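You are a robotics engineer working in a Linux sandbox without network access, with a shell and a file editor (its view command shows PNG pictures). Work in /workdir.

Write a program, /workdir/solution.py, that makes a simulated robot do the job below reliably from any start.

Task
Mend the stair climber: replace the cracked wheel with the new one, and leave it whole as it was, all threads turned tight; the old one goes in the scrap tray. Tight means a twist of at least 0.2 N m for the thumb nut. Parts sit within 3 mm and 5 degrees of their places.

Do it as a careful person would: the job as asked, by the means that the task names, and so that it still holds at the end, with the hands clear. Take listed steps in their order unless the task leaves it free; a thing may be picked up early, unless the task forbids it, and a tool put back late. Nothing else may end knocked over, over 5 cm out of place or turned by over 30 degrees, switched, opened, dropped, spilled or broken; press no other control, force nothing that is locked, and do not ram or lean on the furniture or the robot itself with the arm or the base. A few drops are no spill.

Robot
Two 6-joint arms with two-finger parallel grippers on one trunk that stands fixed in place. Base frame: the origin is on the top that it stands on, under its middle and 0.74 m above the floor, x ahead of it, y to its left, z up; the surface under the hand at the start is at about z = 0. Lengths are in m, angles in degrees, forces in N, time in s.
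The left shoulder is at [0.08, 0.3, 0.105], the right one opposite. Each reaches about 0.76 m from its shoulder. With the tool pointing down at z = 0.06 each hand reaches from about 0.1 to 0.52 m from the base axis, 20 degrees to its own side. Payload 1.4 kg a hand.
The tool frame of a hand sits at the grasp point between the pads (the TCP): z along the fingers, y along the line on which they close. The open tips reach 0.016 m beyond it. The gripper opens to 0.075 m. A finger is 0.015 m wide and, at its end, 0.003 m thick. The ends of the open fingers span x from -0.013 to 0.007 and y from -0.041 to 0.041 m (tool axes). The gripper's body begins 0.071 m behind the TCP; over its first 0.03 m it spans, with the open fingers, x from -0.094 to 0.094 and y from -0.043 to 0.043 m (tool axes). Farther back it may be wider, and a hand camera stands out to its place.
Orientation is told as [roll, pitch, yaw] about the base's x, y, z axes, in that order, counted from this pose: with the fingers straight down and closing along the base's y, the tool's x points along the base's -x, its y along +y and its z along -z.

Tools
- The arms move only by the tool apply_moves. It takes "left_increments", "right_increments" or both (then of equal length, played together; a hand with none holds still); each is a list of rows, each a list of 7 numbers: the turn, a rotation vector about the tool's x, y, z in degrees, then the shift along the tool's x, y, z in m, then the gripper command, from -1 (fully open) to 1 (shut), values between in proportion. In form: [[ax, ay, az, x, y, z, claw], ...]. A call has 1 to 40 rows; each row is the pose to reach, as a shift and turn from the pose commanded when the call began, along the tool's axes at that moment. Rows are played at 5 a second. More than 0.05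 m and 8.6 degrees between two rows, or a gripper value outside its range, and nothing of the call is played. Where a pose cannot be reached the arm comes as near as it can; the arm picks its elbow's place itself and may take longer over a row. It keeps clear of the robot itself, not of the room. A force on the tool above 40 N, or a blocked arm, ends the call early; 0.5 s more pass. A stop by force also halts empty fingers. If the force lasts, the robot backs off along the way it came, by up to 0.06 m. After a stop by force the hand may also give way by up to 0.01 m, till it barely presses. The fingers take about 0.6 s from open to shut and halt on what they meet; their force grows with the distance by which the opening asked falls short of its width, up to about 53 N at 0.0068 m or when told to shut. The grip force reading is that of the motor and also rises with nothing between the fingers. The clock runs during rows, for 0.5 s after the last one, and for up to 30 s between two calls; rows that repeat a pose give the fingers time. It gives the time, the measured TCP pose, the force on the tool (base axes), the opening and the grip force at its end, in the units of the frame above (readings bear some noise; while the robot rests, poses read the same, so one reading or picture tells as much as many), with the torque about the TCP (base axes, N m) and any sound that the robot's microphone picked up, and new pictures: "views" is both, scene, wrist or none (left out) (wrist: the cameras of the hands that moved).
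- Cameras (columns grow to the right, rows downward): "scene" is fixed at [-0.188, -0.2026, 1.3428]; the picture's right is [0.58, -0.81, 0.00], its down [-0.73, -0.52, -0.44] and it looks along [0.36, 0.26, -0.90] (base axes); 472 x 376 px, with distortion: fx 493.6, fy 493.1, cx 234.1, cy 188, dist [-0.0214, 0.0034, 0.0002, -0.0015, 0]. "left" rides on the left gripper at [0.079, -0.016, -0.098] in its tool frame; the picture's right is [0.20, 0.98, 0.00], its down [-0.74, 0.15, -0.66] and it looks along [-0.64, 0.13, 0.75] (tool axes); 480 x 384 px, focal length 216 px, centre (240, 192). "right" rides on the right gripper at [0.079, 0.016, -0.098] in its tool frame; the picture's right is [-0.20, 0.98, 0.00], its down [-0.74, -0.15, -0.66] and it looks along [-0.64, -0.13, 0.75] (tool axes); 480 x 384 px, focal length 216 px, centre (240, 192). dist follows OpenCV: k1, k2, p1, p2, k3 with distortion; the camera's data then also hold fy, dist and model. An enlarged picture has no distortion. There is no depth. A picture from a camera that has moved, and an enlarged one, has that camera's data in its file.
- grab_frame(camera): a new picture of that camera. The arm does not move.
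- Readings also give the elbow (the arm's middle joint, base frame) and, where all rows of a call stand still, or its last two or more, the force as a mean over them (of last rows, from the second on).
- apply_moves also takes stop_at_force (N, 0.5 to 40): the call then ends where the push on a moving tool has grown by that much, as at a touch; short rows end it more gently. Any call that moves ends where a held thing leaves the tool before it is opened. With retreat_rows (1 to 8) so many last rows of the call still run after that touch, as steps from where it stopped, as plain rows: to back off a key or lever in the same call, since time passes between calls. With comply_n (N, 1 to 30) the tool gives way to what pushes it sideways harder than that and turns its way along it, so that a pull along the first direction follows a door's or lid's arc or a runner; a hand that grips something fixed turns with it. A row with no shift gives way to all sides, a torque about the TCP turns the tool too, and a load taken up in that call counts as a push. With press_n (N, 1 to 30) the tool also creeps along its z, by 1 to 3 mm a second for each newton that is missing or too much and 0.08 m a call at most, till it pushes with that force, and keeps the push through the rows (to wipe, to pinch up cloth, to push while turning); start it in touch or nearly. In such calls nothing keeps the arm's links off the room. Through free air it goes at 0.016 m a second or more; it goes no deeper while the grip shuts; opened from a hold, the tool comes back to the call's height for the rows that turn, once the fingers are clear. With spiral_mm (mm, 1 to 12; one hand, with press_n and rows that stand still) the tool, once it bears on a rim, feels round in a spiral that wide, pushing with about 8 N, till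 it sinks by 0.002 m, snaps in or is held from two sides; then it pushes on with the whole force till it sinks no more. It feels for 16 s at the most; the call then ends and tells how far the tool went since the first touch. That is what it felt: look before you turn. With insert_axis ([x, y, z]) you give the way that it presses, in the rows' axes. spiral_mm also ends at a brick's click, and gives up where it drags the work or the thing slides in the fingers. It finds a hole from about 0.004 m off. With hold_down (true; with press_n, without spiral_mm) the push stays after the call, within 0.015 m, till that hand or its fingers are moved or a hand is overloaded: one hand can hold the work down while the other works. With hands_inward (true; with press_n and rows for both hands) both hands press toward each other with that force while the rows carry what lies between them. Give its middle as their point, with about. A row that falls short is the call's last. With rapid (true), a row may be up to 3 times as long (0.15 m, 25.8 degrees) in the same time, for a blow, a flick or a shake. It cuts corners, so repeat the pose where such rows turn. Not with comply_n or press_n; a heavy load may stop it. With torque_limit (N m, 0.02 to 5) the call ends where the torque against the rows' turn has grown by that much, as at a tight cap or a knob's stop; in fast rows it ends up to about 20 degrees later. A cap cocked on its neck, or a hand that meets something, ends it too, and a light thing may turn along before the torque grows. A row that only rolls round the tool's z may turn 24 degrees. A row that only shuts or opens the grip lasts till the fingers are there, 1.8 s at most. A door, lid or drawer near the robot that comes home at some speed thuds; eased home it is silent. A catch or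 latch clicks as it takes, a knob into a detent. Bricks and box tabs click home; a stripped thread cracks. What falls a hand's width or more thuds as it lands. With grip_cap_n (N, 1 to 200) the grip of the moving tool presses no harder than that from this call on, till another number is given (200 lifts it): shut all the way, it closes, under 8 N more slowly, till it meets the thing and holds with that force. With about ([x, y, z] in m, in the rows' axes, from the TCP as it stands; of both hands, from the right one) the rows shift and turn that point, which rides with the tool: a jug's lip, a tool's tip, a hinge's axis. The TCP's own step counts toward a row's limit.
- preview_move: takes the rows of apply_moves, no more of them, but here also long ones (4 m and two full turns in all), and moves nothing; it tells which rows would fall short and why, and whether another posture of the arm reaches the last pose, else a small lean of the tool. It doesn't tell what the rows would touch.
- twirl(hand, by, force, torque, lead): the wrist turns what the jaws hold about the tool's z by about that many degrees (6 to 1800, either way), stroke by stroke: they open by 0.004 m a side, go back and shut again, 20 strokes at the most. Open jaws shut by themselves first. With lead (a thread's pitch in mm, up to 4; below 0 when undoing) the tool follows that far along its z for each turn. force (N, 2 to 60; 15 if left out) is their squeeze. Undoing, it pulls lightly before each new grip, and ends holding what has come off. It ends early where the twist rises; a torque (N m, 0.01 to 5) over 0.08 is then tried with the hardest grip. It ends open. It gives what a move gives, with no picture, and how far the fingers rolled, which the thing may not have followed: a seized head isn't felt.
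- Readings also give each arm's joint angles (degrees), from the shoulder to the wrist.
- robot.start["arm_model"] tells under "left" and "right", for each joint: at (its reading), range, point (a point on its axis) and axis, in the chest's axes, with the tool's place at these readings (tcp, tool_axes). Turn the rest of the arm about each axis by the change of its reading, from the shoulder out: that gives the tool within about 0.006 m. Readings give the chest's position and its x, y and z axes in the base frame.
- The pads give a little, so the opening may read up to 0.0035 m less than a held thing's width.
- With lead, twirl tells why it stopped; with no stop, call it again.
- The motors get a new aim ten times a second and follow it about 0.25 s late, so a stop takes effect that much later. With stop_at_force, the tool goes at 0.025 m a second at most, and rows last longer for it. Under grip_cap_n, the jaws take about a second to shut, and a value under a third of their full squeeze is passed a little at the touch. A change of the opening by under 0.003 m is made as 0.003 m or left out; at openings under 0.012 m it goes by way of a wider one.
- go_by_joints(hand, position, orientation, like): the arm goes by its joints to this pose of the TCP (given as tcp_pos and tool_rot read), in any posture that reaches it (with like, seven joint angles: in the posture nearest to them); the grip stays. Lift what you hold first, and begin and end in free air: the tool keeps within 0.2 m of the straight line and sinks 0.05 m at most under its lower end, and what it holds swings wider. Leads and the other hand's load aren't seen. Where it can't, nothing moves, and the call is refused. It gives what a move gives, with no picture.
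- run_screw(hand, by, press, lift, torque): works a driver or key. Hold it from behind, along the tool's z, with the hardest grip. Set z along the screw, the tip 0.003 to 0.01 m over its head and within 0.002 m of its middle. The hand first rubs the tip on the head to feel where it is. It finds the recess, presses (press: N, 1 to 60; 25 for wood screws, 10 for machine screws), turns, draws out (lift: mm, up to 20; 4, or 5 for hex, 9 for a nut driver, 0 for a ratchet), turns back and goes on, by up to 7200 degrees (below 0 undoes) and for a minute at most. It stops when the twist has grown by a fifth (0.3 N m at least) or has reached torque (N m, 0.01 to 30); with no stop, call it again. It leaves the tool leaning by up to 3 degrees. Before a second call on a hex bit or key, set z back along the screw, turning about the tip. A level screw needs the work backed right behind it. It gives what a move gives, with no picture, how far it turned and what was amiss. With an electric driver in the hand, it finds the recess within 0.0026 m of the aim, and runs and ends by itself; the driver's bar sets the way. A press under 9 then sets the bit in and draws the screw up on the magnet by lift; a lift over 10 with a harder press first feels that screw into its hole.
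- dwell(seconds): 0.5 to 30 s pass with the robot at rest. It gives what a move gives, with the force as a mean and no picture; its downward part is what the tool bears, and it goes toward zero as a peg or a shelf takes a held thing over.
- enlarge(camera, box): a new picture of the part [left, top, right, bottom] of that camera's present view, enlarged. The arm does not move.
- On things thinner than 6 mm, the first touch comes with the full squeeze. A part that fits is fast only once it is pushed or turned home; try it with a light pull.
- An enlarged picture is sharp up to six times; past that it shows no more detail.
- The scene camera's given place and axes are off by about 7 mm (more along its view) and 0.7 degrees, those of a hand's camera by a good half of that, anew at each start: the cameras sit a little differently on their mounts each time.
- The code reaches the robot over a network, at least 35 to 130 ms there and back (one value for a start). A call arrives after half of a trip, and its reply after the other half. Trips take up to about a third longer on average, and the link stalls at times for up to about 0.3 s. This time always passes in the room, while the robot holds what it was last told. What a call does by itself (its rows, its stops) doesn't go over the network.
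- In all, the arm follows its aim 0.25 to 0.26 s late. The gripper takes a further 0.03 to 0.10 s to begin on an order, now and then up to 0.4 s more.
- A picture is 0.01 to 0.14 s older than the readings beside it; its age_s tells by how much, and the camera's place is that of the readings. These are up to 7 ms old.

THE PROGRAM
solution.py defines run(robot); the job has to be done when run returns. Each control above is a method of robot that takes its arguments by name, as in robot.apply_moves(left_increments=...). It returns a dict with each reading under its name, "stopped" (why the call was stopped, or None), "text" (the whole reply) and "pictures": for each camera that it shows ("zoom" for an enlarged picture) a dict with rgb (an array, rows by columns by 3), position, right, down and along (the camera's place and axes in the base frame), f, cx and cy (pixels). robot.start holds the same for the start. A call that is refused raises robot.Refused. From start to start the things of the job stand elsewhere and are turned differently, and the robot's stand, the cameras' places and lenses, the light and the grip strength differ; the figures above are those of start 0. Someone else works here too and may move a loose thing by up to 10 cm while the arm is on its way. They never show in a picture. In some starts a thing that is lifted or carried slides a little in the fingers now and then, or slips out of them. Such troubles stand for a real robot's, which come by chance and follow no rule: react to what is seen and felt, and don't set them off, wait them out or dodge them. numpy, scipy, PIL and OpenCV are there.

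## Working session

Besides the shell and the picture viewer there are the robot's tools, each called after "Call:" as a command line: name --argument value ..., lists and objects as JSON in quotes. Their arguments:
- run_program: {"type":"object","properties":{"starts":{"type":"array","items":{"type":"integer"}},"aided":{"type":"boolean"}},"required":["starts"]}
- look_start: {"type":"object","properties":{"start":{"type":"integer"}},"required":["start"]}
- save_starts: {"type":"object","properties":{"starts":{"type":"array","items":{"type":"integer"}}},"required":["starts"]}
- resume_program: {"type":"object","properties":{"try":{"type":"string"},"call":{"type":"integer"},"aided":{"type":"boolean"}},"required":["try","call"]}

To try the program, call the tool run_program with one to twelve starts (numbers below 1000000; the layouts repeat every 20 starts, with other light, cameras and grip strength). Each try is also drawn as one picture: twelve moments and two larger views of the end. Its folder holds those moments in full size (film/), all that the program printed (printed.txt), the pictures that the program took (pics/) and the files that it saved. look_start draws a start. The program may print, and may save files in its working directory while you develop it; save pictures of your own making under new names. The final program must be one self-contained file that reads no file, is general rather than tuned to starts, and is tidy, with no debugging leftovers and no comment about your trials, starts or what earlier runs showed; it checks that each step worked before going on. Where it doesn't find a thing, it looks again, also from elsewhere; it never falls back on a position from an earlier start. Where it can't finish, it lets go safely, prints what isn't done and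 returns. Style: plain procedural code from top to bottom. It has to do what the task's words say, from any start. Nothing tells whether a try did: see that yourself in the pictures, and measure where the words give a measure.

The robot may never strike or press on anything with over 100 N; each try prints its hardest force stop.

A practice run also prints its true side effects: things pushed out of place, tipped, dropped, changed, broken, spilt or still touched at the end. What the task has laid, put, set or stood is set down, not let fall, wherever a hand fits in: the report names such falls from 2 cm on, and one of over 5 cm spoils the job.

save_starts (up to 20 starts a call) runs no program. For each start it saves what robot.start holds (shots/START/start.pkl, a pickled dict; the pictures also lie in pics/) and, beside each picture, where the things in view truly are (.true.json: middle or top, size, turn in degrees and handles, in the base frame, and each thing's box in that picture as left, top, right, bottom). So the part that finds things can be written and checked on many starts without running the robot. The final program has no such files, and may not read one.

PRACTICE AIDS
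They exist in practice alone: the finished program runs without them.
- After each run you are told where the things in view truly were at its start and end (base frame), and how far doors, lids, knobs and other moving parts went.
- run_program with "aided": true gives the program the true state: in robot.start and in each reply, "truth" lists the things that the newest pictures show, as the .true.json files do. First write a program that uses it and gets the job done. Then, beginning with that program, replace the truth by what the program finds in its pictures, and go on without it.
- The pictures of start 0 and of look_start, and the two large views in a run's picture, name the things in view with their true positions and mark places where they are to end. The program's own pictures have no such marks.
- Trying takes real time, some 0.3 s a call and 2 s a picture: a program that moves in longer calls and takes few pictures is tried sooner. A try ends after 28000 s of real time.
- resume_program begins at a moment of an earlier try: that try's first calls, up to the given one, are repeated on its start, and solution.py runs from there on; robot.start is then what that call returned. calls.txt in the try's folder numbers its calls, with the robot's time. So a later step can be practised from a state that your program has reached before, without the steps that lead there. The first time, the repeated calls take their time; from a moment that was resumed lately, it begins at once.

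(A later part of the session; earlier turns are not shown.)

Call:
run_program --starts '[120,123,133,127,125,128,129,130,134,137,139,124]' --aided true

```text
start 120: the program ran to its end; ended at 1005 s after 516 calls; force stops 0; side effects: none; picture: runs/023_start120/film.png
truly, at the start (base frame, m): wheel middle [0.15, 0.097, 0.02], turned 31.0 degrees; wheel middle [0.389, 0.21, 0.045], turned -90.0 degrees; wheel middle [0.308, 0.257, 0.045], turned -90.0 degrees; star plate middle [0.348, 0.21, 0.08], turned -90.0 degrees; thumb nut middle [0.389, 0.21, 0.078], turned -90.0 degrees; thumb nut middle [0.308, 0.257, 0.078], turned -90.0 degrees; thumb nut middle [0.308, 0.163, 0.078], turned -90.0 degrees; cracked wheel middle [0.308, 0.163, 0.045], turned -90.0 degrees; scrap tray top [0.33, -0.125, 0.004], turned -90.0 degrees; stock carton middle [0.475, -0.355, 0.025], turned -89.0 degrees; stock carton middle [0.285, -0.355, 0.025], turned -91.0 degrees; scrap tray middle [0.33, -0.125, 0.018], turned -90.0 degrees; stock carton middle [0.665, -0.355, 0.025], turned -91.0 degrees; leaflet middle [0.645, 0.123, 0.133], turned -91.0 degrees; remote middle [0.355, -0.687, 0.008], turned 15.0 degrees; battery middle [0.26, -0.687, 0.009], turned 9.0 degrees
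truly, at the end (base frame, m): wheel middle [0.308, 0.163, 0.045], turned 70.0 degrees; wheel middle [0.389, 0.21, 0.045], turned -90.0 degrees; wheel middle [0.308, 0.257, 0.045], turned -90.0 degrees; star plate middle [0.348, 0.21, 0.079], turned -90.0 degrees; thumb nut middle [0.389, 0.21, 0.078], turned 25.0 degrees; thumb nut middle [0.308, 0.257, 0.078], turned -35.0 degrees; thumb nut middle [0.308, 0.163, 0.078], turned 31.0 degrees; cracked wheel middle [0.332, -0.122, 0.024], turned 152.0 degrees; scrap tray top [0.33, -0.125, 0.004], turned -90.0 degrees; stock carton middle [0.475, -0.355, 0.025], turned -89.0 degrees; stock carton middle [0.285, -0.355, 0.025], turned -91.0 degrees; scrap tray middle [0.33, -0.125, 0.018], turned -90.0 degrees; stock carton middle [0.665, -0.355, 0.025], turned -91.0 degrees; leaflet middle [0.645, 0.123, 0.133], turned -91.0 degrees; remote middle [0.355, -0.687, 0.008], turned 15.0 degrees; battery middle [0.26, -0.687, 0.009], turned 9.0 degrees
The stair climber is mended.

start 123: the program ran to its end; ended at 940 s after 471 calls; force stops 0; side effects: none; picture: runs/023_start123/film.png
truly, at the start (base frame, m): wheel middle [0.137, 0.095, 0.02], turned 0.0 degrees; wheel middle [0.389, 0.21, 0.045], turned -90.0 degrees; wheel middle [0.308, 0.257, 0.045], turned -90.0 degrees; star plate middle [0.348, 0.21, 0.08], turned -90.0 degrees; thumb nut middle [0.389, 0.21, 0.078], turned -90.0 degrees; thumb nut middle [0.308, 0.257, 0.078], turned -90.0 degrees; thumb nut middle [0.308, 0.163, 0.078], turned -90.0 degrees; cracked wheel middle [0.308, 0.163, 0.045], turned -90.0 degrees; scrap tray top [0.33, -0.125, 0.004], turned -90.0 degrees; stock carton middle [0.475, -0.355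, 0.025], turned -89.0 degrees; stock carton middle [0.285, -0.355, 0.025], turned -91.0 degrees; leaflet middle [0.57, 0.32, 0.133], turned -89.0 degrees; scrap tray middle [0.33, -0.125, 0.018], turned -90.0 degrees; stock carton middle [0.665, -0.355, 0.025], turned -91.0 degrees; remote middle [0.355, -0.687, 0.008], turned 15.0 degrees; battery middle [0.26, -0.687, 0.009], turned 9.0 degrees
truly, at the end (base frame, m): wheel middle [0.308, 0.163, 0.045], turned 39.0 degrees; wheel middle [0.389, 0.21, 0.045], turned -90.0 degrees; wheel middle [0.308, 0.257, 0.045], turned -90.0 degrees; star plate middle [0.348, 0.21, 0.079], turned -90.0 degrees; thumb nut middle [0.389, 0.21, 0.078], turned 24.0 degrees; thumb nut middle [0.308, 0.257, 0.078], turned 30.0 degrees; thumb nut middle [0.308, 0.163, 0.078], turned 33.0 degrees; cracked wheel middle [0.335, -0.126, 0.024], turned 151.0 degrees; scrap tray top [0.33, -0.125, 0.004], turned -90.0 degrees; stock carton middle [0.475, -0.355, 0.025], turned -89.0 degrees; stock carton middle [0.285, -0.355, 0.025], turned -91.0 degrees; leaflet middle [0.57, 0.32, 0.133], turned -89.0 degrees; scrap tray middle [0.33, -0.125, 0.018], turned -90.0 degrees; stock carton middle [0.665, -0.355, 0.025], turned -91.0 degrees; remote middle [0.355, -0.687, 0.008], turned 15.0 degrees; battery middle [0.26, -0.687, 0.009], turned 9.0 degrees
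The stair climber is mended.

start 133: the program ran to its end; ended at 236 s after 129 calls; force stops 0; side effects: none; picture: runs/023_start133/film.png
truly, at the start (base frame, m): wheel middle [0.396, -0.007, 0.02], turned -1.0 degrees; wheel middle [0.268, 0.07, 0.045], turned -45.0 degrees; wheel middle [0.178, 0.046, 0.045], turned -45.0 degrees; star plate middle [0.239, 0.041, 0.08], turned -45.0 degrees; thumb nut middle [0.268, 0.07, 0.078], turned -45.0 degrees; thumb nut middle [0.178, 0.046, 0.078], turned -45.0 degrees; thumb nut middle [0.244, -0.02, 0.078], turned -45.0 degrees; cracked wheel middle [0.244, -0.02, 0.045], turned -45.0 degrees; scrap tray top [0.463, -0.209, 0.004], turned -45.0 degrees; scrap tray middle [0.463, -0.209, 0.018], turned -45.0 degrees; stock carton middle [0.594, -0.403, 0.025], turned -46.0 degrees; stock carton middle [0.728, -0.269, 0.025], turned -44.0 degrees; leaflet middle [0.481, 0.177, 0.133], turned -50.0 degrees
truly, at the end (base frame, m): wheel middle [0.396, -0.007, 0.02], turned -1.0 degrees; wheel middle [0.268, 0.07, 0.045], turned -45.0 degrees; wheel middle [0.178, 0.046, 0.045], turned -45.0 degrees; star plate middle [0.239, 0.041, 0.08], turned -45.0 degrees; thumb nut middle [0.114, 0.126, 0.008], turned -129.0 degrees; thumb nut middle [0.244, -0.02, 0.078], turned -45.0 degrees; cracked wheel middle [0.244, -0.02, 0.045], turned -45.0 degrees; scrap tray top [0.463, -0.209, 0.004], turned -45.0 degrees; scrap tray middle [0.463, -0.209, 0.018], turned -45.0 degrees; stock carton middle [0.594, -0.403, 0.025], turned -46.0 degrees; stock carton middle [0.728, -0.269, 0.025], turned -44.0 degrees
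Stopped: the fingers don't get round a nut
Not done: the cracked wheel isn't in the tray; the new wheel isn't on; not all nuts are tight

start 127: the program ran to its end; ended at 954 s after 482 calls; force stops 0; side effects: none; picture: runs/023_start127/film.png
truly, at the start (base frame, m): wheel middle [0.346, -0.249, 0.02], turned -6.0 degrees; wheel middle [0.339, -0.09, 0.045], turned -90.0 degrees; wheel middle [0.258, -0.043, 0.045], turned -90.0 degrees; star plate middle [0.298, -0.09, 0.08], turned -90.0 degrees; thumb nut middle [0.339, -0.09, 0.078], turned -90.0 degrees; thumb nut middle [0.258, -0.043, 0.078], turned -90.0 degrees; thumb nut middle [0.258, -0.137, 0.078], turned -90.0 degrees; cracked wheel middle [0.258, -0.137, 0.045], turned -90.0 degrees; stock carton middle [0.425, 0.475, 0.025], turned -91.0 degrees; scrap tray middle [0.28, -0.425, 0.018], turned -90.0 degrees; stock carton middle [0.235, 0.475, 0.025], turned -89.0 degrees; stock carton middle [0.615, 0.475, 0.025], turned -89.0 degrees; leaflet middle [0.581, 0.001, 0.133], turned -94.0 degrees; stock carton middle [0.425, -0.655, 0.025], turned -89.0 degrees; stock carton middle [0.235, -0.655, 0.025], turned -91.0 degrees; stock carton middle [0.615, -0.655, 0.025], turned -91.0 degrees
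truly, at the end (base frame, m): wheel middle [0.258, -0.137, 0.045], turned 24.0 degrees; wheel middle [0.339, -0.09, 0.045], turned -90.0 degrees; wheel middle [0.258, -0.043, 0.045], turned -90.0 degrees; star plate middle [0.299, -0.09, 0.079], turned -90.0 degrees; thumb nut middle [0.339, -0.09, 0.078], turned 24.0 degrees; thumb nut middle [0.258, -0.043, 0.078], turned 76.0 degrees; thumb nut middle [0.258, -0.137, 0.078], turned 8.0 degrees; cracked wheel middle [0.28, -0.423, 0.024], turned -163.0 degrees; stock carton middle [0.425, 0.475, 0.025], turned -91.0 degrees; scrap tray middle [0.28, -0.425, 0.018], turned -90.0 degrees; stock carton middle [0.235, 0.475, 0.025], turned -89.0 degrees; stock carton middle [0.615, 0.475, 0.025], turned -89.0 degrees; leaflet middle [0.581, 0.001, 0.133], turned -94.0 degrees; stock carton middle [0.425, -0.655, 0.025], turned -89.0 degrees; stock carton middle [0.235, -0.655, 0.025], turned -91.0 degrees; stock carton middle [0.615, -0.655, 0.025], turned -91.0 degrees
The stair climber is mended.

start 125: the program ran to its end; ended at 915 s after 478 calls; force stops 0; side effects: none; picture: runs/023_start125/film.png
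truly, at the start (base frame, m): wheel middle [0.266, -0.243, 0.02], turned -114.0 degrees; wheel middle [0.389, -0.09, 0.045], turned -90.0 degrees; wheel middle [0.308, -0.043, 0.045], turned -90.0 degrees; star plate middle [0.348, -0.09, 0.08], turned -90.0 degrees; thumb nut middle [0.389, -0.09, 0.078], turned -90.0 degrees; thumb nut middle [0.308, -0.043, 0.078], turned -90.0 degrees; thumb nut middle [0.308, -0.137, 0.078], turned -90.0 degrees; cracked wheel middle [0.308, -0.137, 0.045], turned -90.0 degrees; scrap tray top [0.33, -0.425, 0.004], turned -90.0 degrees; scrap tray middle [0.33, -0.425, 0.018], turned -90.0 degrees; stock carton middle [0.475, 0.475, 0.025], turned -91.0 degrees; stock carton middle [0.285, 0.475, 0.025], turned -89.0 degrees; stock carton middle [0.665, 0.475, 0.025], turned -89.0 degrees; leaflet middle [0.587, 0.004, 0.133], turned -83.0 degrees; stock carton middle [0.475, -0.655, 0.025], turned -89.0 degrees; stock carton middle [0.285, -0.655, 0.025], turned -91.0 degrees
truly, at the end (base frame, m): wheel middle [0.308, -0.137, 0.045], turned -97.0 degrees; wheel middle [0.389, -0.09, 0.045], turned -90.0 degrees; wheel middle [0.308, -0.043, 0.045], turned -90.0 degrees; star plate middle [0.348, -0.09, 0.079], turned -90.0 degrees; thumb nut middle [0.389, -0.09, 0.078], turned -9.0 degrees; thumb nut middle [0.308, -0.043, 0.078], turned 14.0 degrees; thumb nut middle [0.308, -0.137, 0.078], turned -104.0 degrees; cracked wheel middle [0.327, -0.424, 0.024], turned -147.0 degrees; scrap tray top [0.33, -0.425, 0.004], turned -90.0 degrees; scrap tray middle [0.33, -0.425, 0.018], turned -90.0 degrees; stock carton middle [0.475, 0.475, 0.025], turned -91.0 degrees; stock carton middle [0.285, 0.475, 0.025], turned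 -89.0 degrees; stock carton middle [0.665, 0.475, 0.025], turned -89.0 degrees; leaflet middle [0.587, 0.004, 0.133], turned -83.0 degrees; stock carton middle [0.475, -0.655, 0.025], turned -89.0 degrees; stock carton middle [0.285, -0.655, 0.025], turned -91.0 degrees
The stair climber is mended.

start 128: the program ran to its end; ended at 899 s after 495 calls; force stops 0; side effects: none; picture: runs/023_start128/film.png
truly, at the start (base frame, m): wheel middle [0.406, -0.274, 0.02], turned 144.0 degrees; wheel middle [0.389, -0.09, 0.045], turned -90.0 degrees; wheel middle [0.308, -0.043, 0.045], turned -90.0 degrees; star plate middle [0.348, -0.09, 0.08], turned -90.0 degrees; thumb nut middle [0.389, -0.09, 0.078], turned -90.0 degrees; thumb nut middle [0.308, -0.043, 0.078], turned -90.0 degrees; thumb nut middle [0.308, -0.137, 0.078], turned -90.0 degrees; cracked wheel middle [0.308, -0.137, 0.045], turned -90.0 degrees; scrap tray top [0.33, -0.425, 0.004], turned -90.0 degrees; scrap tray middle [0.33, -0.425, 0.018], turned -90.0 degrees; stock carton middle [0.475, 0.475, 0.025], turned -91.0 degrees; stock carton middle [0.285, 0.475, 0.025], turned -89.0 degrees; leaflet middle [0.621, -0.126, 0.133], turned -93.0 degrees; stock carton middle [0.665, 0.475, 0.025], turned -89.0 degrees; stock carton middle [0.475, -0.655, 0.025], turned -89.0 degrees; stock carton middle [0.285, -0.655, 0.025], turned -91.0 degrees
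truly, at the end (base frame, m): wheel middle [0.308, -0.137, 0.045], turned 173.0 degrees; wheel middle [0.389, -0.09, 0.045], turned -90.0 degrees; wheel middle [0.308, -0.043, 0.045], turned -90.0 degrees; star plate middle [0.348, -0.09, 0.079], turned -90.0 degrees; thumb nut middle [0.389, -0.09, 0.078], turned -2.0 degrees; thumb nut middle [0.308, -0.043, 0.078], turned -7.0 degrees; thumb nut middle [0.308, -0.137, 0.078], turned -4.0 degrees; cracked wheel middle [0.327, -0.423, 0.024], turned -147.0 degrees; scrap tray top [0.33, -0.425, 0.004], turned -90.0 degrees; scrap tray middle [0.33, -0.425, 0.018], turned -90.0 degrees; stock carton middle [0.475, 0.475, 0.025], turned -91.0 degrees; stock carton middle [0.285, 0.475, 0.025], turned -89.0 degrees; leaflet middle [0.621, -0.126, 0.133], turned -93.0 degrees; stock carton middle [0.665, 0.475, 0.025], turned -89.0 degrees; stock carton middle [0.475, -0.655, 0.025], turned -89.0 degrees; stock carton middle [0.285, -0.655, 0.025], turned -91.0 degrees
The stair climber is mended.

start 129: the program ran to its end; ended at 934 s after 501 calls; force stops 0; side effects: none; picture: runs/023_start129/film.png
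truly, at the start (base frame, m): wheel middle [0.346, -0.271, 0.02], turned 69.0 degrees; wheel middle [0.339, -0.09, 0.045], turned -90.0 degrees; wheel middle [0.258, -0.043, 0.045], turned -90.0 degrees; star plate middle [0.298, -0.09, 0.08], turned -90.0 degrees; thumb nut middle [0.339, -0.09, 0.078], turned -90.0 degrees; thumb nut middle [0.258, -0.043, 0.078], turned -90.0 degrees; thumb nut middle [0.258, -0.137, 0.078], turned -90.0 degrees; cracked wheel middle [0.258, -0.137, 0.045], turned -90.0 degrees; stock carton middle [0.425, 0.475, 0.025], turned -91.0 degrees; scrap tray middle [0.28, -0.425, 0.018], turned -90.0 degrees; stock carton middle [0.235, 0.475, 0.025], turned -89.0 degrees; stock carton middle [0.615, 0.475, 0.025], turned -89.0 degrees; leaflet middle [0.57, -0.023, 0.133], turned -96.0 degrees; stock carton middle [0.425, -0.655, 0.025], turned -89.0 degrees; stock carton middle [0.235, -0.655, 0.025], turned -91.0 degrees; stock carton middle [0.615, -0.655, 0.025], turned -91.0 degrees
truly, at the end (base frame, m): wheel middle [0.258, -0.137, 0.045], turned 106.0 degrees; wheel middle [0.339, -0.09, 0.045], turned -90.0 degrees; wheel middle [0.258, -0.043, 0.045], turned -90.0 degrees; star plate middle [0.298, -0.09, 0.079], turned -90.0 degrees; thumb nut middle [0.339, -0.09, 0.078], turned 28.0 degrees; thumb nut middle [0.258, -0.043, 0.078], turned 58.0 degrees; thumb nut middle [0.258, -0.137, 0.078], turned 32.0 degrees; cracked wheel middle [0.277, -0.423, 0.024], turned -157.0 degrees; stock carton middle [0.425, 0.475, 0.025], turned -91.0 degrees; scrap tray middle [0.28, -0.425, 0.018], turned -90.0 degrees; stock carton middle [0.235, 0.475, 0.025], turned -89.0 degrees; stock carton middle [0.615, 0.475, 0.025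], turned -89.0 degrees; leaflet middle [0.57, -0.023, 0.133], turned -96.0 degrees; stock carton middle [0.425, -0.655, 0.025], turned -89.0 degrees; stock carton middle [0.235, -0.655, 0.025], turned -91.0 degrees; stock carton middle [0.615, -0.655, 0.025], turned -91.0 degrees
The stair climber is mended.

start 130: the program ran to its end; ended at 1141 s after 603 calls; force stops 0; side effects: none; picture: runs/023_start130/film.png
truly, at the start (base frame, m): wheel middle [0.285, -0.25, 0.02], turned -53.0 degrees; wheel middle [0.389, -0.09, 0.045], turned -90.0 degrees; wheel middle [0.308, -0.043, 0.045], turned -90.0 degrees; star plate middle [0.348, -0.09, 0.08], turned -90.0 degrees; thumb nut middle [0.389, -0.09, 0.078], turned -90.0 degrees; thumb nut middle [0.308, -0.043, 0.078], turned -90.0 degrees; thumb nut middle [0.308, -0.137, 0.078], turned -90.0 degrees; cracked wheel middle [0.308, -0.137, 0.045], turned -90.0 degrees; scrap tray top [0.33, -0.425, 0.004], turned -90.0 degrees; scrap tray middle [0.33, -0.425, 0.018], turned -90.0 degrees; stock carton middle [0.475, 0.475, 0.025], turned -91.0 degrees; stock carton middle [0.285, 0.475, 0.025], turned -89.0 degrees; leaflet middle [0.595, 0.033, 0.133], turned -103.0 degrees; stock carton middle [0.665, 0.475, 0.025], turned -89.0 degrees; stock carton middle [0.475, -0.655, 0.025], turned -89.0 degrees; stock carton middle [0.285, -0.655, 0.025], turned -91.0 degrees
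truly, at the end (base frame, m): wheel middle [0.308, -0.137, 0.045], turned -33.0 degrees; wheel middle [0.389, -0.09, 0.045], turned -90.0 degrees; wheel middle [0.308, -0.043, 0.045], turned -90.0 degrees; star plate middle [0.348, -0.091, 0.079], turned -90.0 degrees; thumb nut middle [0.389, -0.09, 0.078], turned 16.0 degrees; thumb nut middle [0.308, -0.043, 0.078], turned 24.0 degrees; thumb nut middle [0.308, -0.137, 0.078], turned -151.0 degrees; cracked wheel middle [0.33, -0.426, 0.024], turned -132.0 degrees; scrap tray top [0.33, -0.425, 0.004], turned -90.0 degrees; scrap tray middle [0.33, -0.425, 0.018], turned -90.0 degrees; stock carton middle [0.475, 0.475, 0.025], turned -91.0 degrees; stock carton middle [0.285, 0.475, 0.025], turned -89.0 degrees; leaflet middle [0.595, 0.033, 0.133], turned -103.0 degrees; stock carton middle [0.665, 0.475, 0.025], turned -89.0 degrees; stock carton middle [0.475, -0.655, 0.025], turned -89.0 degrees; stock carton middle [0.285, -0.655, 0.025], turned -91.0 degrees
   [188 apply_moves] right joints allow a turn about the tool's z of: [120.0, -120.0] | stopped in row 18 (right hand): the held thing left the tool; the commanded pose is now the measured one
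The stair climber is mended.

start 134: the program ran to its end; ended at 991 s after 528 calls; force stops 0; side effects: none; picture: runs/023_start134/film.png
truly, at the start (base frame, m): wheel middle [0.32, -0.262, 0.02], turned -116.0 degrees; wheel middle [0.389, -0.09, 0.045], turned -90.0 degrees; wheel middle [0.308, -0.043, 0.045], turned -90.0 degrees; star plate middle [0.348, -0.09, 0.08], turned -90.0 degrees; thumb nut middle [0.308, -0.043, 0.078], turned -90.0 degrees; thumb nut middle [0.308, -0.137, 0.078], turned -90.0 degrees; cracked wheel middle [0.308, -0.137, 0.045], turned -90.0 degrees; scrap tray top [0.33, -0.425, 0.004], turned -90.0 degrees; scrap tray middle [0.33, -0.425, 0.018], turned -90.0 degrees; stock carton middle [0.475, 0.475, 0.025], turned -91.0 degrees; stock carton middle [0.285, 0.475, 0.025], turned -89.0 degrees; leaflet middle [0.561, -0.071, 0.133], turned -89.0 degrees; stock carton middle [0.665, 0.475, 0.025], turned -89.0 degrees; stock carton middle [0.475, -0.655, 0.025], turned -89.0 degrees; stock carton middle [0.285, -0.655, 0.025], turned -91.0 degrees
truly, at the end (base frame, m): wheel middle [0.308, -0.137, 0.045], turned -90.0 degrees; wheel middle [0.389, -0.09, 0.045], turned -90.0 degrees; wheel middle [0.308, -0.043, 0.045], turned -90.0 degrees; star plate middle [0.348, -0.09, 0.079], turned -90.0 degrees; thumb nut middle [0.308, -0.043, 0.078], turned 22.0 degrees; thumb nut middle [0.308, -0.137, 0.078], turned 27.0 degrees; cracked wheel middle [0.329, -0.425, 0.024], turned -146.0 degrees; scrap tray top [0.33, -0.425, 0.004], turned -90.0 degrees; scrap tray middle [0.33, -0.425, 0.018], turned -90.0 degrees; stock carton middle [0.475, 0.475, 0.025], turned -91.0 degrees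; stock carton middle [0.285, 0.475, 0.025], turned -89.0 degrees; leaflet middle [0.561, -0.071, 0.133], turned -89.0 degrees; stock carton middle [0.665, 0.475, 0.025], turned -89.0 degrees; stock carton middle [0.475, -0.655, 0.025], turned -89.0 degrees; stock carton middle [0.285, -0.655, 0.025], turned -91.0 degrees
The stair climber is mended.

start 137: the program ran to its end; ended at 442 s after 249 calls; force stops 0; side effects: none; picture: runs/023_start137/film.png
truly, at the start (base frame, m): wheel middle [0.194, -0.204, 0.02], turned 72.0 degrees; wheel middle [0.389, -0.09, 0.045], turned -90.0 degrees; wheel middle [0.308, -0.043, 0.045], turned -90.0 degrees; star plate middle [0.348, -0.09, 0.08], turned -90.0 degrees; thumb nut middle [0.389, -0.09, 0.078], turned -90.0 degrees; thumb nut middle [0.308, -0.043, 0.078], turned -90.0 degrees; thumb nut middle [0.308, -0.137, 0.078], turned -90.0 degrees; cracked wheel middle [0.308, -0.137, 0.045], turned -90.0 degrees; scrap tray top [0.33, -0.425, 0.004], turned -90.0 degrees; scrap tray middle [0.33, -0.425, 0.018], turned -90.0 degrees; stock carton middle [0.475, 0.475, 0.025], turned -91.0 degrees; stock carton middle [0.285, 0.475, 0.025], turned -89.0 degrees; leaflet middle [0.558, -0.088, 0.133], turned -87.0 degrees; stock carton middle [0.665, 0.475, 0.025], turned -89.0 degrees; stock carton middle [0.475, -0.655, 0.025], turned -89.0 degrees; stock carton middle [0.285, -0.655, 0.025], turned -91.0 degrees
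truly, at the end (base frame, m): wheel middle [0.194, -0.204, 0.02], turned 72.0 degrees; wheel middle [0.389, -0.09, 0.045], turned -90.0 degrees; wheel middle [0.308, -0.043, 0.045], turned -90.0 degrees; star plate middle [0.165, -0.064, 0.014], turned -59.0 degrees; thumb nut middle [0.385, -0.258, 0.008], turned -101.0 degrees; thumb nut middle [0.243, 0.018, 0.008], turned 28.0 degrees; cracked wheel middle [0.321, -0.202, 0.023], turned -100.0 degrees; scrap tray top [0.33, -0.425, 0.004], turned -90.0 degrees; scrap tray middle [0.33, -0.425, 0.018], turned -90.0 degrees; stock carton middle [0.475, 0.475, 0.025], turned -91.0 degrees; stock carton middle [0.285, 0.475, 0.025], turned -89.0 degrees; leaflet middle [0.558, -0.088, 0.133], turned -87.0 degrees; stock carton middle [0.665, 0.475, 0.025], turned -89.0 degrees; stock carton middle [0.475, -0.655, 0.025], turned -89.0 degrees; stock carton middle [0.285, -0.655, 0.025], turned -91.0 degrees
   [184 apply_moves] right joints allow a turn about the tool's z of: [120.0, -120.0] | stopped in row 8 (right hand): the held thing left the tool; the commanded pose is now the measured one
Stopped: the cracked wheel can't be found within reach
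Not done: the cracked wheel isn't in the tray; the new wheel isn't on; the plate isn't back on; not all nuts are tight

start 139: the program ran to its end; ended at 571 s after 297 calls; force stops 0; side effects: none; picture: runs/023_start139/film.png
truly, at the start (base frame, m): wheel middle [0.252, -0.27, 0.02], turned 122.0 degrees; wheel middle [0.339, -0.09, 0.045], turned -90.0 degrees; wheel middle [0.258, -0.043, 0.045], turned -90.0 degrees; star plate middle [0.298, -0.09, 0.08], turned -90.0 degrees; thumb nut middle [0.339, -0.09, 0.078], turned -90.0 degrees; thumb nut middle [0.258, -0.043, 0.078], turned -90.0 degrees; thumb nut middle [0.258, -0.137, 0.078], turned -90.0 degrees; cracked wheel middle [0.258, -0.137, 0.045], turned -90.0 degrees; leaflet middle [0.52, -0.202, 0.133], turned -88.0 degrees; stock carton middle [0.425, 0.475, 0.025], turned -91.0 degrees; scrap tray middle [0.28, -0.425, 0.018], turned -90.0 degrees; stock carton middle [0.235, 0.475, 0.025], turned -89.0 degrees; stock carton middle [0.615, 0.475, 0.025], turned -89.0 degrees; stock carton middle [0.425, -0.655, 0.025], turned -89.0 degrees; stock carton middle [0.235, -0.655, 0.025], turned -91.0 degrees; stock carton middle [0.615, -0.655, 0.025], turned -91.0 degrees
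truly, at the end (base frame, m): wheel middle [0.252, -0.27, 0.02], turned 122.0 degrees; wheel middle [0.339, -0.09, 0.045], turned -90.0 degrees; wheel middle [0.258, -0.043, 0.045], turned -90.0 degrees; star plate middle [0.155, 0.057, 0.014], turned -57.0 degrees; thumb nut middle [0.144, -0.099, 0.008], turned -3.0 degrees; thumb nut middle [0.323, -0.239, 0.008], turned -98.0 degrees; thumb nut middle [0.175, -0.15, 0.008], turned 43.0 degrees; cracked wheel middle [0.258, -0.137, 0.045], turned -97.0 degrees; leaflet middle [0.52, -0.202, 0.133], turned -88.0 degrees; stock carton middle [0.425, 0.475, 0.025], turned -91.0 degrees; scrap tray middle [0.28, -0.425, 0.018], turned -90.0 degrees; stock carton middle [0.235, 0.475, 0.025], turned -89.0 degrees; stock carton middle [0.615, 0.475, 0.025], turned -89.0 degrees; stock carton middle [0.425, -0.655, 0.025], turned -89.0 degrees; stock carton middle [0.235, -0.655, 0.025], turned -91.0 degrees; stock carton middle [0.615, -0.655, 0.025], turned -91.0 degrees
   [174 apply_moves] right joints allow a turn about the tool's z of: [120.0, -120.0] | stopped in row 15 (right hand): the held thing left the tool; the commanded pose is now the measured one
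Stopped: the cracked wheel can't be gripped
Not done: the cracked wheel isn't in the tray; the new wheel isn't on; the plate isn't back on; not all nuts are tight

start 124: the program ran to its end; ended at 1067 s after 568 calls; force stops 0; side effects: none; picture: runs/023_start124/film.png
truly, at the start (base frame, m): wheel middle [0.275, -0.266, 0.02], turned 58.0 degrees; wheel middle [0.389, -0.09, 0.045], turned -90.0 degrees; wheel middle [0.308, -0.043, 0.045], turned -90.0 degrees; star plate middle [0.348, -0.09, 0.08], turned -90.0 degrees; thumb nut middle [0.389, -0.09, 0.078], turned -90.0 degrees; thumb nut middle [0.308, -0.043, 0.078], turned -90.0 degrees; thumb nut middle [0.308, -0.137, 0.078], turned -90.0 degrees; cracked wheel middle [0.308, -0.137, 0.045], turned -90.0 degrees; scrap tray top [0.33, -0.425, 0.004], turned -90.0 degrees; scrap tray middle [0.33, -0.425, 0.018], turned -90.0 degrees; stock carton middle [0.475, 0.475, 0.025], turned -91.0 degrees; stock carton middle [0.285, 0.475, 0.025], turned -89.0 degrees; leaflet middle [0.59, -0.049, 0.133], turned -76.0 degrees; stock carton middle [0.665, 0.475, 0.025], turned -89.0 degrees; stock carton middle [0.475, -0.655, 0.025], turned -89.0 degrees; stock carton middle [0.285, -0.655, 0.025], turned -91.0 degrees
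truly, at the end (base frame, m): wheel middle [0.308, -0.136, 0.045], turned 83.0 degrees; wheel middle [0.389, -0.09, 0.045], turned -90.0 degrees; wheel middle [0.308, -0.043, 0.045], turned -90.0 degrees; star plate middle [0.348, -0.09, 0.079], turned -90.0 degrees; thumb nut middle [0.389, -0.09, 0.078], turned -49.0 degrees; thumb nut middle [0.308, -0.043, 0.078], turned 14.0 degrees; thumb nut middle [0.308, -0.137, 0.078], turned 113.0 degrees; cracked wheel middle [0.329, -0.424, 0.024], turned -150.0 degrees; scrap tray top [0.33, -0.425, 0.004], turned -90.0 degrees; scrap tray middle [0.33, -0.425, 0.018], turned -90.0 degrees; stock carton middle [0.475, 0.475, 0.025], turned -91.0 degrees; stock carton middle [0.285, 0.475, 0.025], turned -89.0 degrees; leaflet middle [0.59, -0.049, 0.133], turned -76.0 degrees; stock carton middle [0.665, 0.475, 0.025], turned -89.0 degrees; stock carton middle [0.475, -0.655, 0.025], turned -89.0 degrees; stock carton middle [0.285, -0.655, 0.025], turned -91.0 degrees
The stair climber is mended.
```

```bash
cd /workdir && for s in 137; do grep -n "left the tool" -B8 -A60 runs/023_start$s/log.txt | cut -c1-250 ; done
```

```text
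246-[180 t938]       fit 0.96 [0.39 0.1  0.16] [-0.04 -0.09 -0.02]
247-[180 t938]   align  True off [-0.18 -0.06  0.28  1.55 -1.01 -0.32] | tcp [ 300.82 -134.64   73.12] yaw 34.6 lean 0.1 w 40.6 F [0.3, 0.8, 4.2] Mz 0.0 
248-[180 t938]   see cracked wheel True | tcp [ 300.82 -134.64   73.12] yaw 34.6 lean 0.1 w 40.6 F [0.3, 0.8, 4.2] Mz 0.0 
249-[180 t938]   straddle cracked wheel True | tcp [ 300.82 -134.64   73.12] yaw 34.6 lean 0.1 w 40.6 F [0.3, 0.8, 4.2] Mz 0.0 
250-[181 t941]   close_on cracked wheel True | tcp [ 300.72 -134.34   73.13] yaw 34.6 lean 0.1 w 22.8 F [0.8, 0.6, 5.2] Mz 0.02 
251-[183 t951]       fit 0.83 [ 0.21 -0.04 -1.04] [ 0.    0.31 -0.  ]
252-[183 t951]   see_grasp  True g [-1.06 -0.16 49.16] tilt [-0.18 -0.07] | tcp [ 300.02 -134.99  131.8 ] yaw 34.6 lean 0.8 w 22.8 F [-2.5, -2.0, -3.4] Mz 0.04 TRUE [('cracked wheel', (0.308, -0.137, 0.103), -90.0, 0)]
253-[183 t951] >> scrap 
254:   [184 apply_moves] right joints allow a turn about the tool's z of: [120.0, -120.0] | stopped in row 8 (right hand): the held thing left the tool; the commanded pose is now the measured one
255-[184 t956] >> take cracked wheel
256-[185 t960]   travel   | tcp [ 312.06 -239.97   69.81] yaw 13.5 lean 0.2 w 41.0 F [0.1, 0.2, 1.7] Mz -0.01 TRUE [('cracked wheel', (0.321, -0.202, 0.023), -100.0, 18)]
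257-[186 t962]       fit 0.16 [1.07 0.1  5.49] [ 0.73  0.04 -0.  ]
258-[186 t962]   see cracked wheel False | tcp [ 312.06 -239.97   69.81] yaw 13.5 lean 0.2 w 41.0 F [0.1, 0.2, 1.7] Mz -0.01 
259-[186 t962] >> search cracked wheel
260-[187 t964]   travel   | tcp [ 312.44 -241.26  146.34] yaw 13.3 lean 0.2 w 41.0 F [2.5, 1.3, 0.8] Mz -0.02 
261-[189 t967]       fit 0.16 [11.22  5.23  7.07] [1.06 6.33 0.08]
262-[191 t971]   travel   | tcp [ 383.49 -194.53  149.48] yaw 18.0 lean 0.2 w 41.0 F [-4.5, -1.7, -2.2] Mz 0.01 
263-[193 t973]       fit 0.11 [-2.65 -0.58 14.36] [ 3.75 -4.12  0.01]
264-[195 t977]   travel   | tcp [ 344.2  -144.29  147.34] yaw 28.6 lean 0.1 w 41.0 F [3.4, 1.5, 2.1] Mz 0.0 
265-[196 t979]       fit 0.92 [-0.52 -0.9   0.53] [ 0.11 -0.05  0.09]
266-[196 t979]   align  True off [-0.04  0.29 -0.08  1.66 -0.93 -0.09] | tcp [ 344.75 -143.13  146.91] yaw 28.5 lean 0.1 w 41.0 F [3.4, 1.5, 2.1] Mz 0.0 
267-[198 t981]       fit 0.12 [ 2.13  2.19 13.49] [-2.51  1.07 -0.02]
268-[200 t985]   travel   | tcp [ 229.38 -182.82  152.  ] yaw 34.5 lean 0.1 w 41.0 F [2.0, 1.5, 1.1] Mz 0.02 
269-[202 t987]       fit 0.12 [-5.82 -0.7   1.52] [ 11.42 -11.99  -0.46]
270-[204 t990]   travel   | tcp [ 250.24 -255.76  151.12] yaw 13.3 lean 0.2 w 41.0 F [2.2, 0.3, 2.0] Mz 0.04 
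271-[206 t992]       fit 0.08 [  4.24 -11.53   5.85] [ 4.34  7.24 -0.1 ]
272-[208 t997]   travel   | tcp [ 340.4  -336.38  150.16] yaw -7.2 lean 0.6 w 41.0 F [-4.2, 1.5, -2.7] Mz 0.05 
273-[210 t999]       fit 0.08 [ 2.97  1.1  -0.93] [ 0.24  1.22 -0.  ]
274-[212 t1005]   travel   | tcp [ 376.23 -125.27  149.91] yaw 28.8 lean 1.9 w 41.0 F [-4.3, -2.6, -2.2] Mz -0.03 
275-[213 t1006]       fit 0.95 [-0.14 -0.68 -0.97] [-0.04  0.03  0.03]
276-[213 t1006]   align  True off [ 0.01  0.39 -0.48  1.91 -0.95 -0.  ] | tcp [ 376.27 -124.72  150.88] yaw 28.7 lean 1.9 w 41.0 F [-4.3, -2.6, -2.2] Mz -0.03 
277-[215 t1008]       fit 0.22 [ -9.46  12.7  -12.8 ] [ 8.69 12.92 -0.22]
278-[217 t1012]   travel   | tcp [381.24 -86.96 151.17] yaw 33.7 lean 4.5 w 41.0 F [-4.9, -3.5, -3.3] Mz -0.05 
279-[218 t1013]       fit 1.00 [0.83 0.14 0.56] [ 0.06 -0.03  0.04]
280-[218 t1013]   align  True off [ 0.08  0.2  -0.03  1.71 -0.9   0.11] | tcp [380.47 -86.97 150.59] yaw 33.6 lean 4.4 w 41.0 F [-4.9, -3.5, -3.3] Mz -0.05 
281-[220 t1016]       fit 0.20 [ 0.27 -8.65 -2.62] [ 7.93  1.25 -0.4 ]
282-[222 t1020]   travel   | tcp [311.12 -19.24 147.35] yaw 48.1 lean 2.7 w 41.0 F [0.6, 0.9, 1.4] Mz 0.05 
283-[223 t1021]       fit 0.88 [0.25 2.44 0.97] [ 0.32 -0.02 -0.19]
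284-[223 t1021]   align  True off [ 0.07 -0.07  0.75  1.45 -0.72 -0.11] | tcp [310.7  -20.93 146.03] yaw 48.3 lean 2.5 w 41.0 F [0.6, 0.9, 1.4] Mz 0.05 
285-[225 t1024]       fit 0.83 [-12.03 -19.53  24.44] [ 0.01 -0.25  0.  ]
286-[227 t1029]   travel   | tcp [157.31 -86.66 149.31] yaw 65.8 lean 0.3 w 41.0 F [0.9, 2.2, 1.1] Mz 0.05 
287-[229 t1031]       fit 0.11 [-1.75 -0.46  0.55] [ 8.59 -2.91  0.36]
288-[231 t1034]   travel   | tcp [ 209.55 -164.01  149.83] yaw 42.5 lean 0.2 w 41.0 F [1.3, 2.6, 1.2] Mz 0.0 
289-[233 t1036]       fit 0.00 [0. 0. 0.] [0. 0. 0.]
290-[235 t1039]   travel   | tcp [ 242.68 -240.98  150.03] yaw 18.3 lean 0.3 w 41.0 F [-1.5, -1.0, -1.2] Mz -0.01 
291-[237 t1040]       fit 0.00 [0. 0. 0.] [0. 0. 0.]
292-[239 t1045]   travel   | tcp [ 310.79 -460.13  149.68] yaw -32.6 lean 0.2 w 41.0 F [-3.6, 2.5, -2.6] Mz 0.02 
293-[241 t1047]       fit 0.11 [-18.04  -3.32  -3.79] [ 1.99 -9.68 -0.09]
294-[243 t1052]   travel   | tcp [ 384.32 -209.63  151.07] yaw 15.5 lean 0.3 w 41.0 F [-4.8, -0.9, -3.1] Mz -0.04 
295-[245 t1054]       fit 0.00 [0. 0. 0.] [0. 0. 0.]
296-Stopped: the cracked wheel can't be found within reach
297-[246 t1055] >> stand_down 
298-[247 t1056] >> retire 
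299-[249 t1060]   travel   | tcp [ 390.38 -292.23  152.78] yaw 0.3 lean 0.9 w 47.0 F [1.0, 0.9, 1.2] Mz 0.04 
300-Not done: the cracked wheel isn't in the tray; the new wheel isn't on; the plate isn't back on; not all nuts are tight
```

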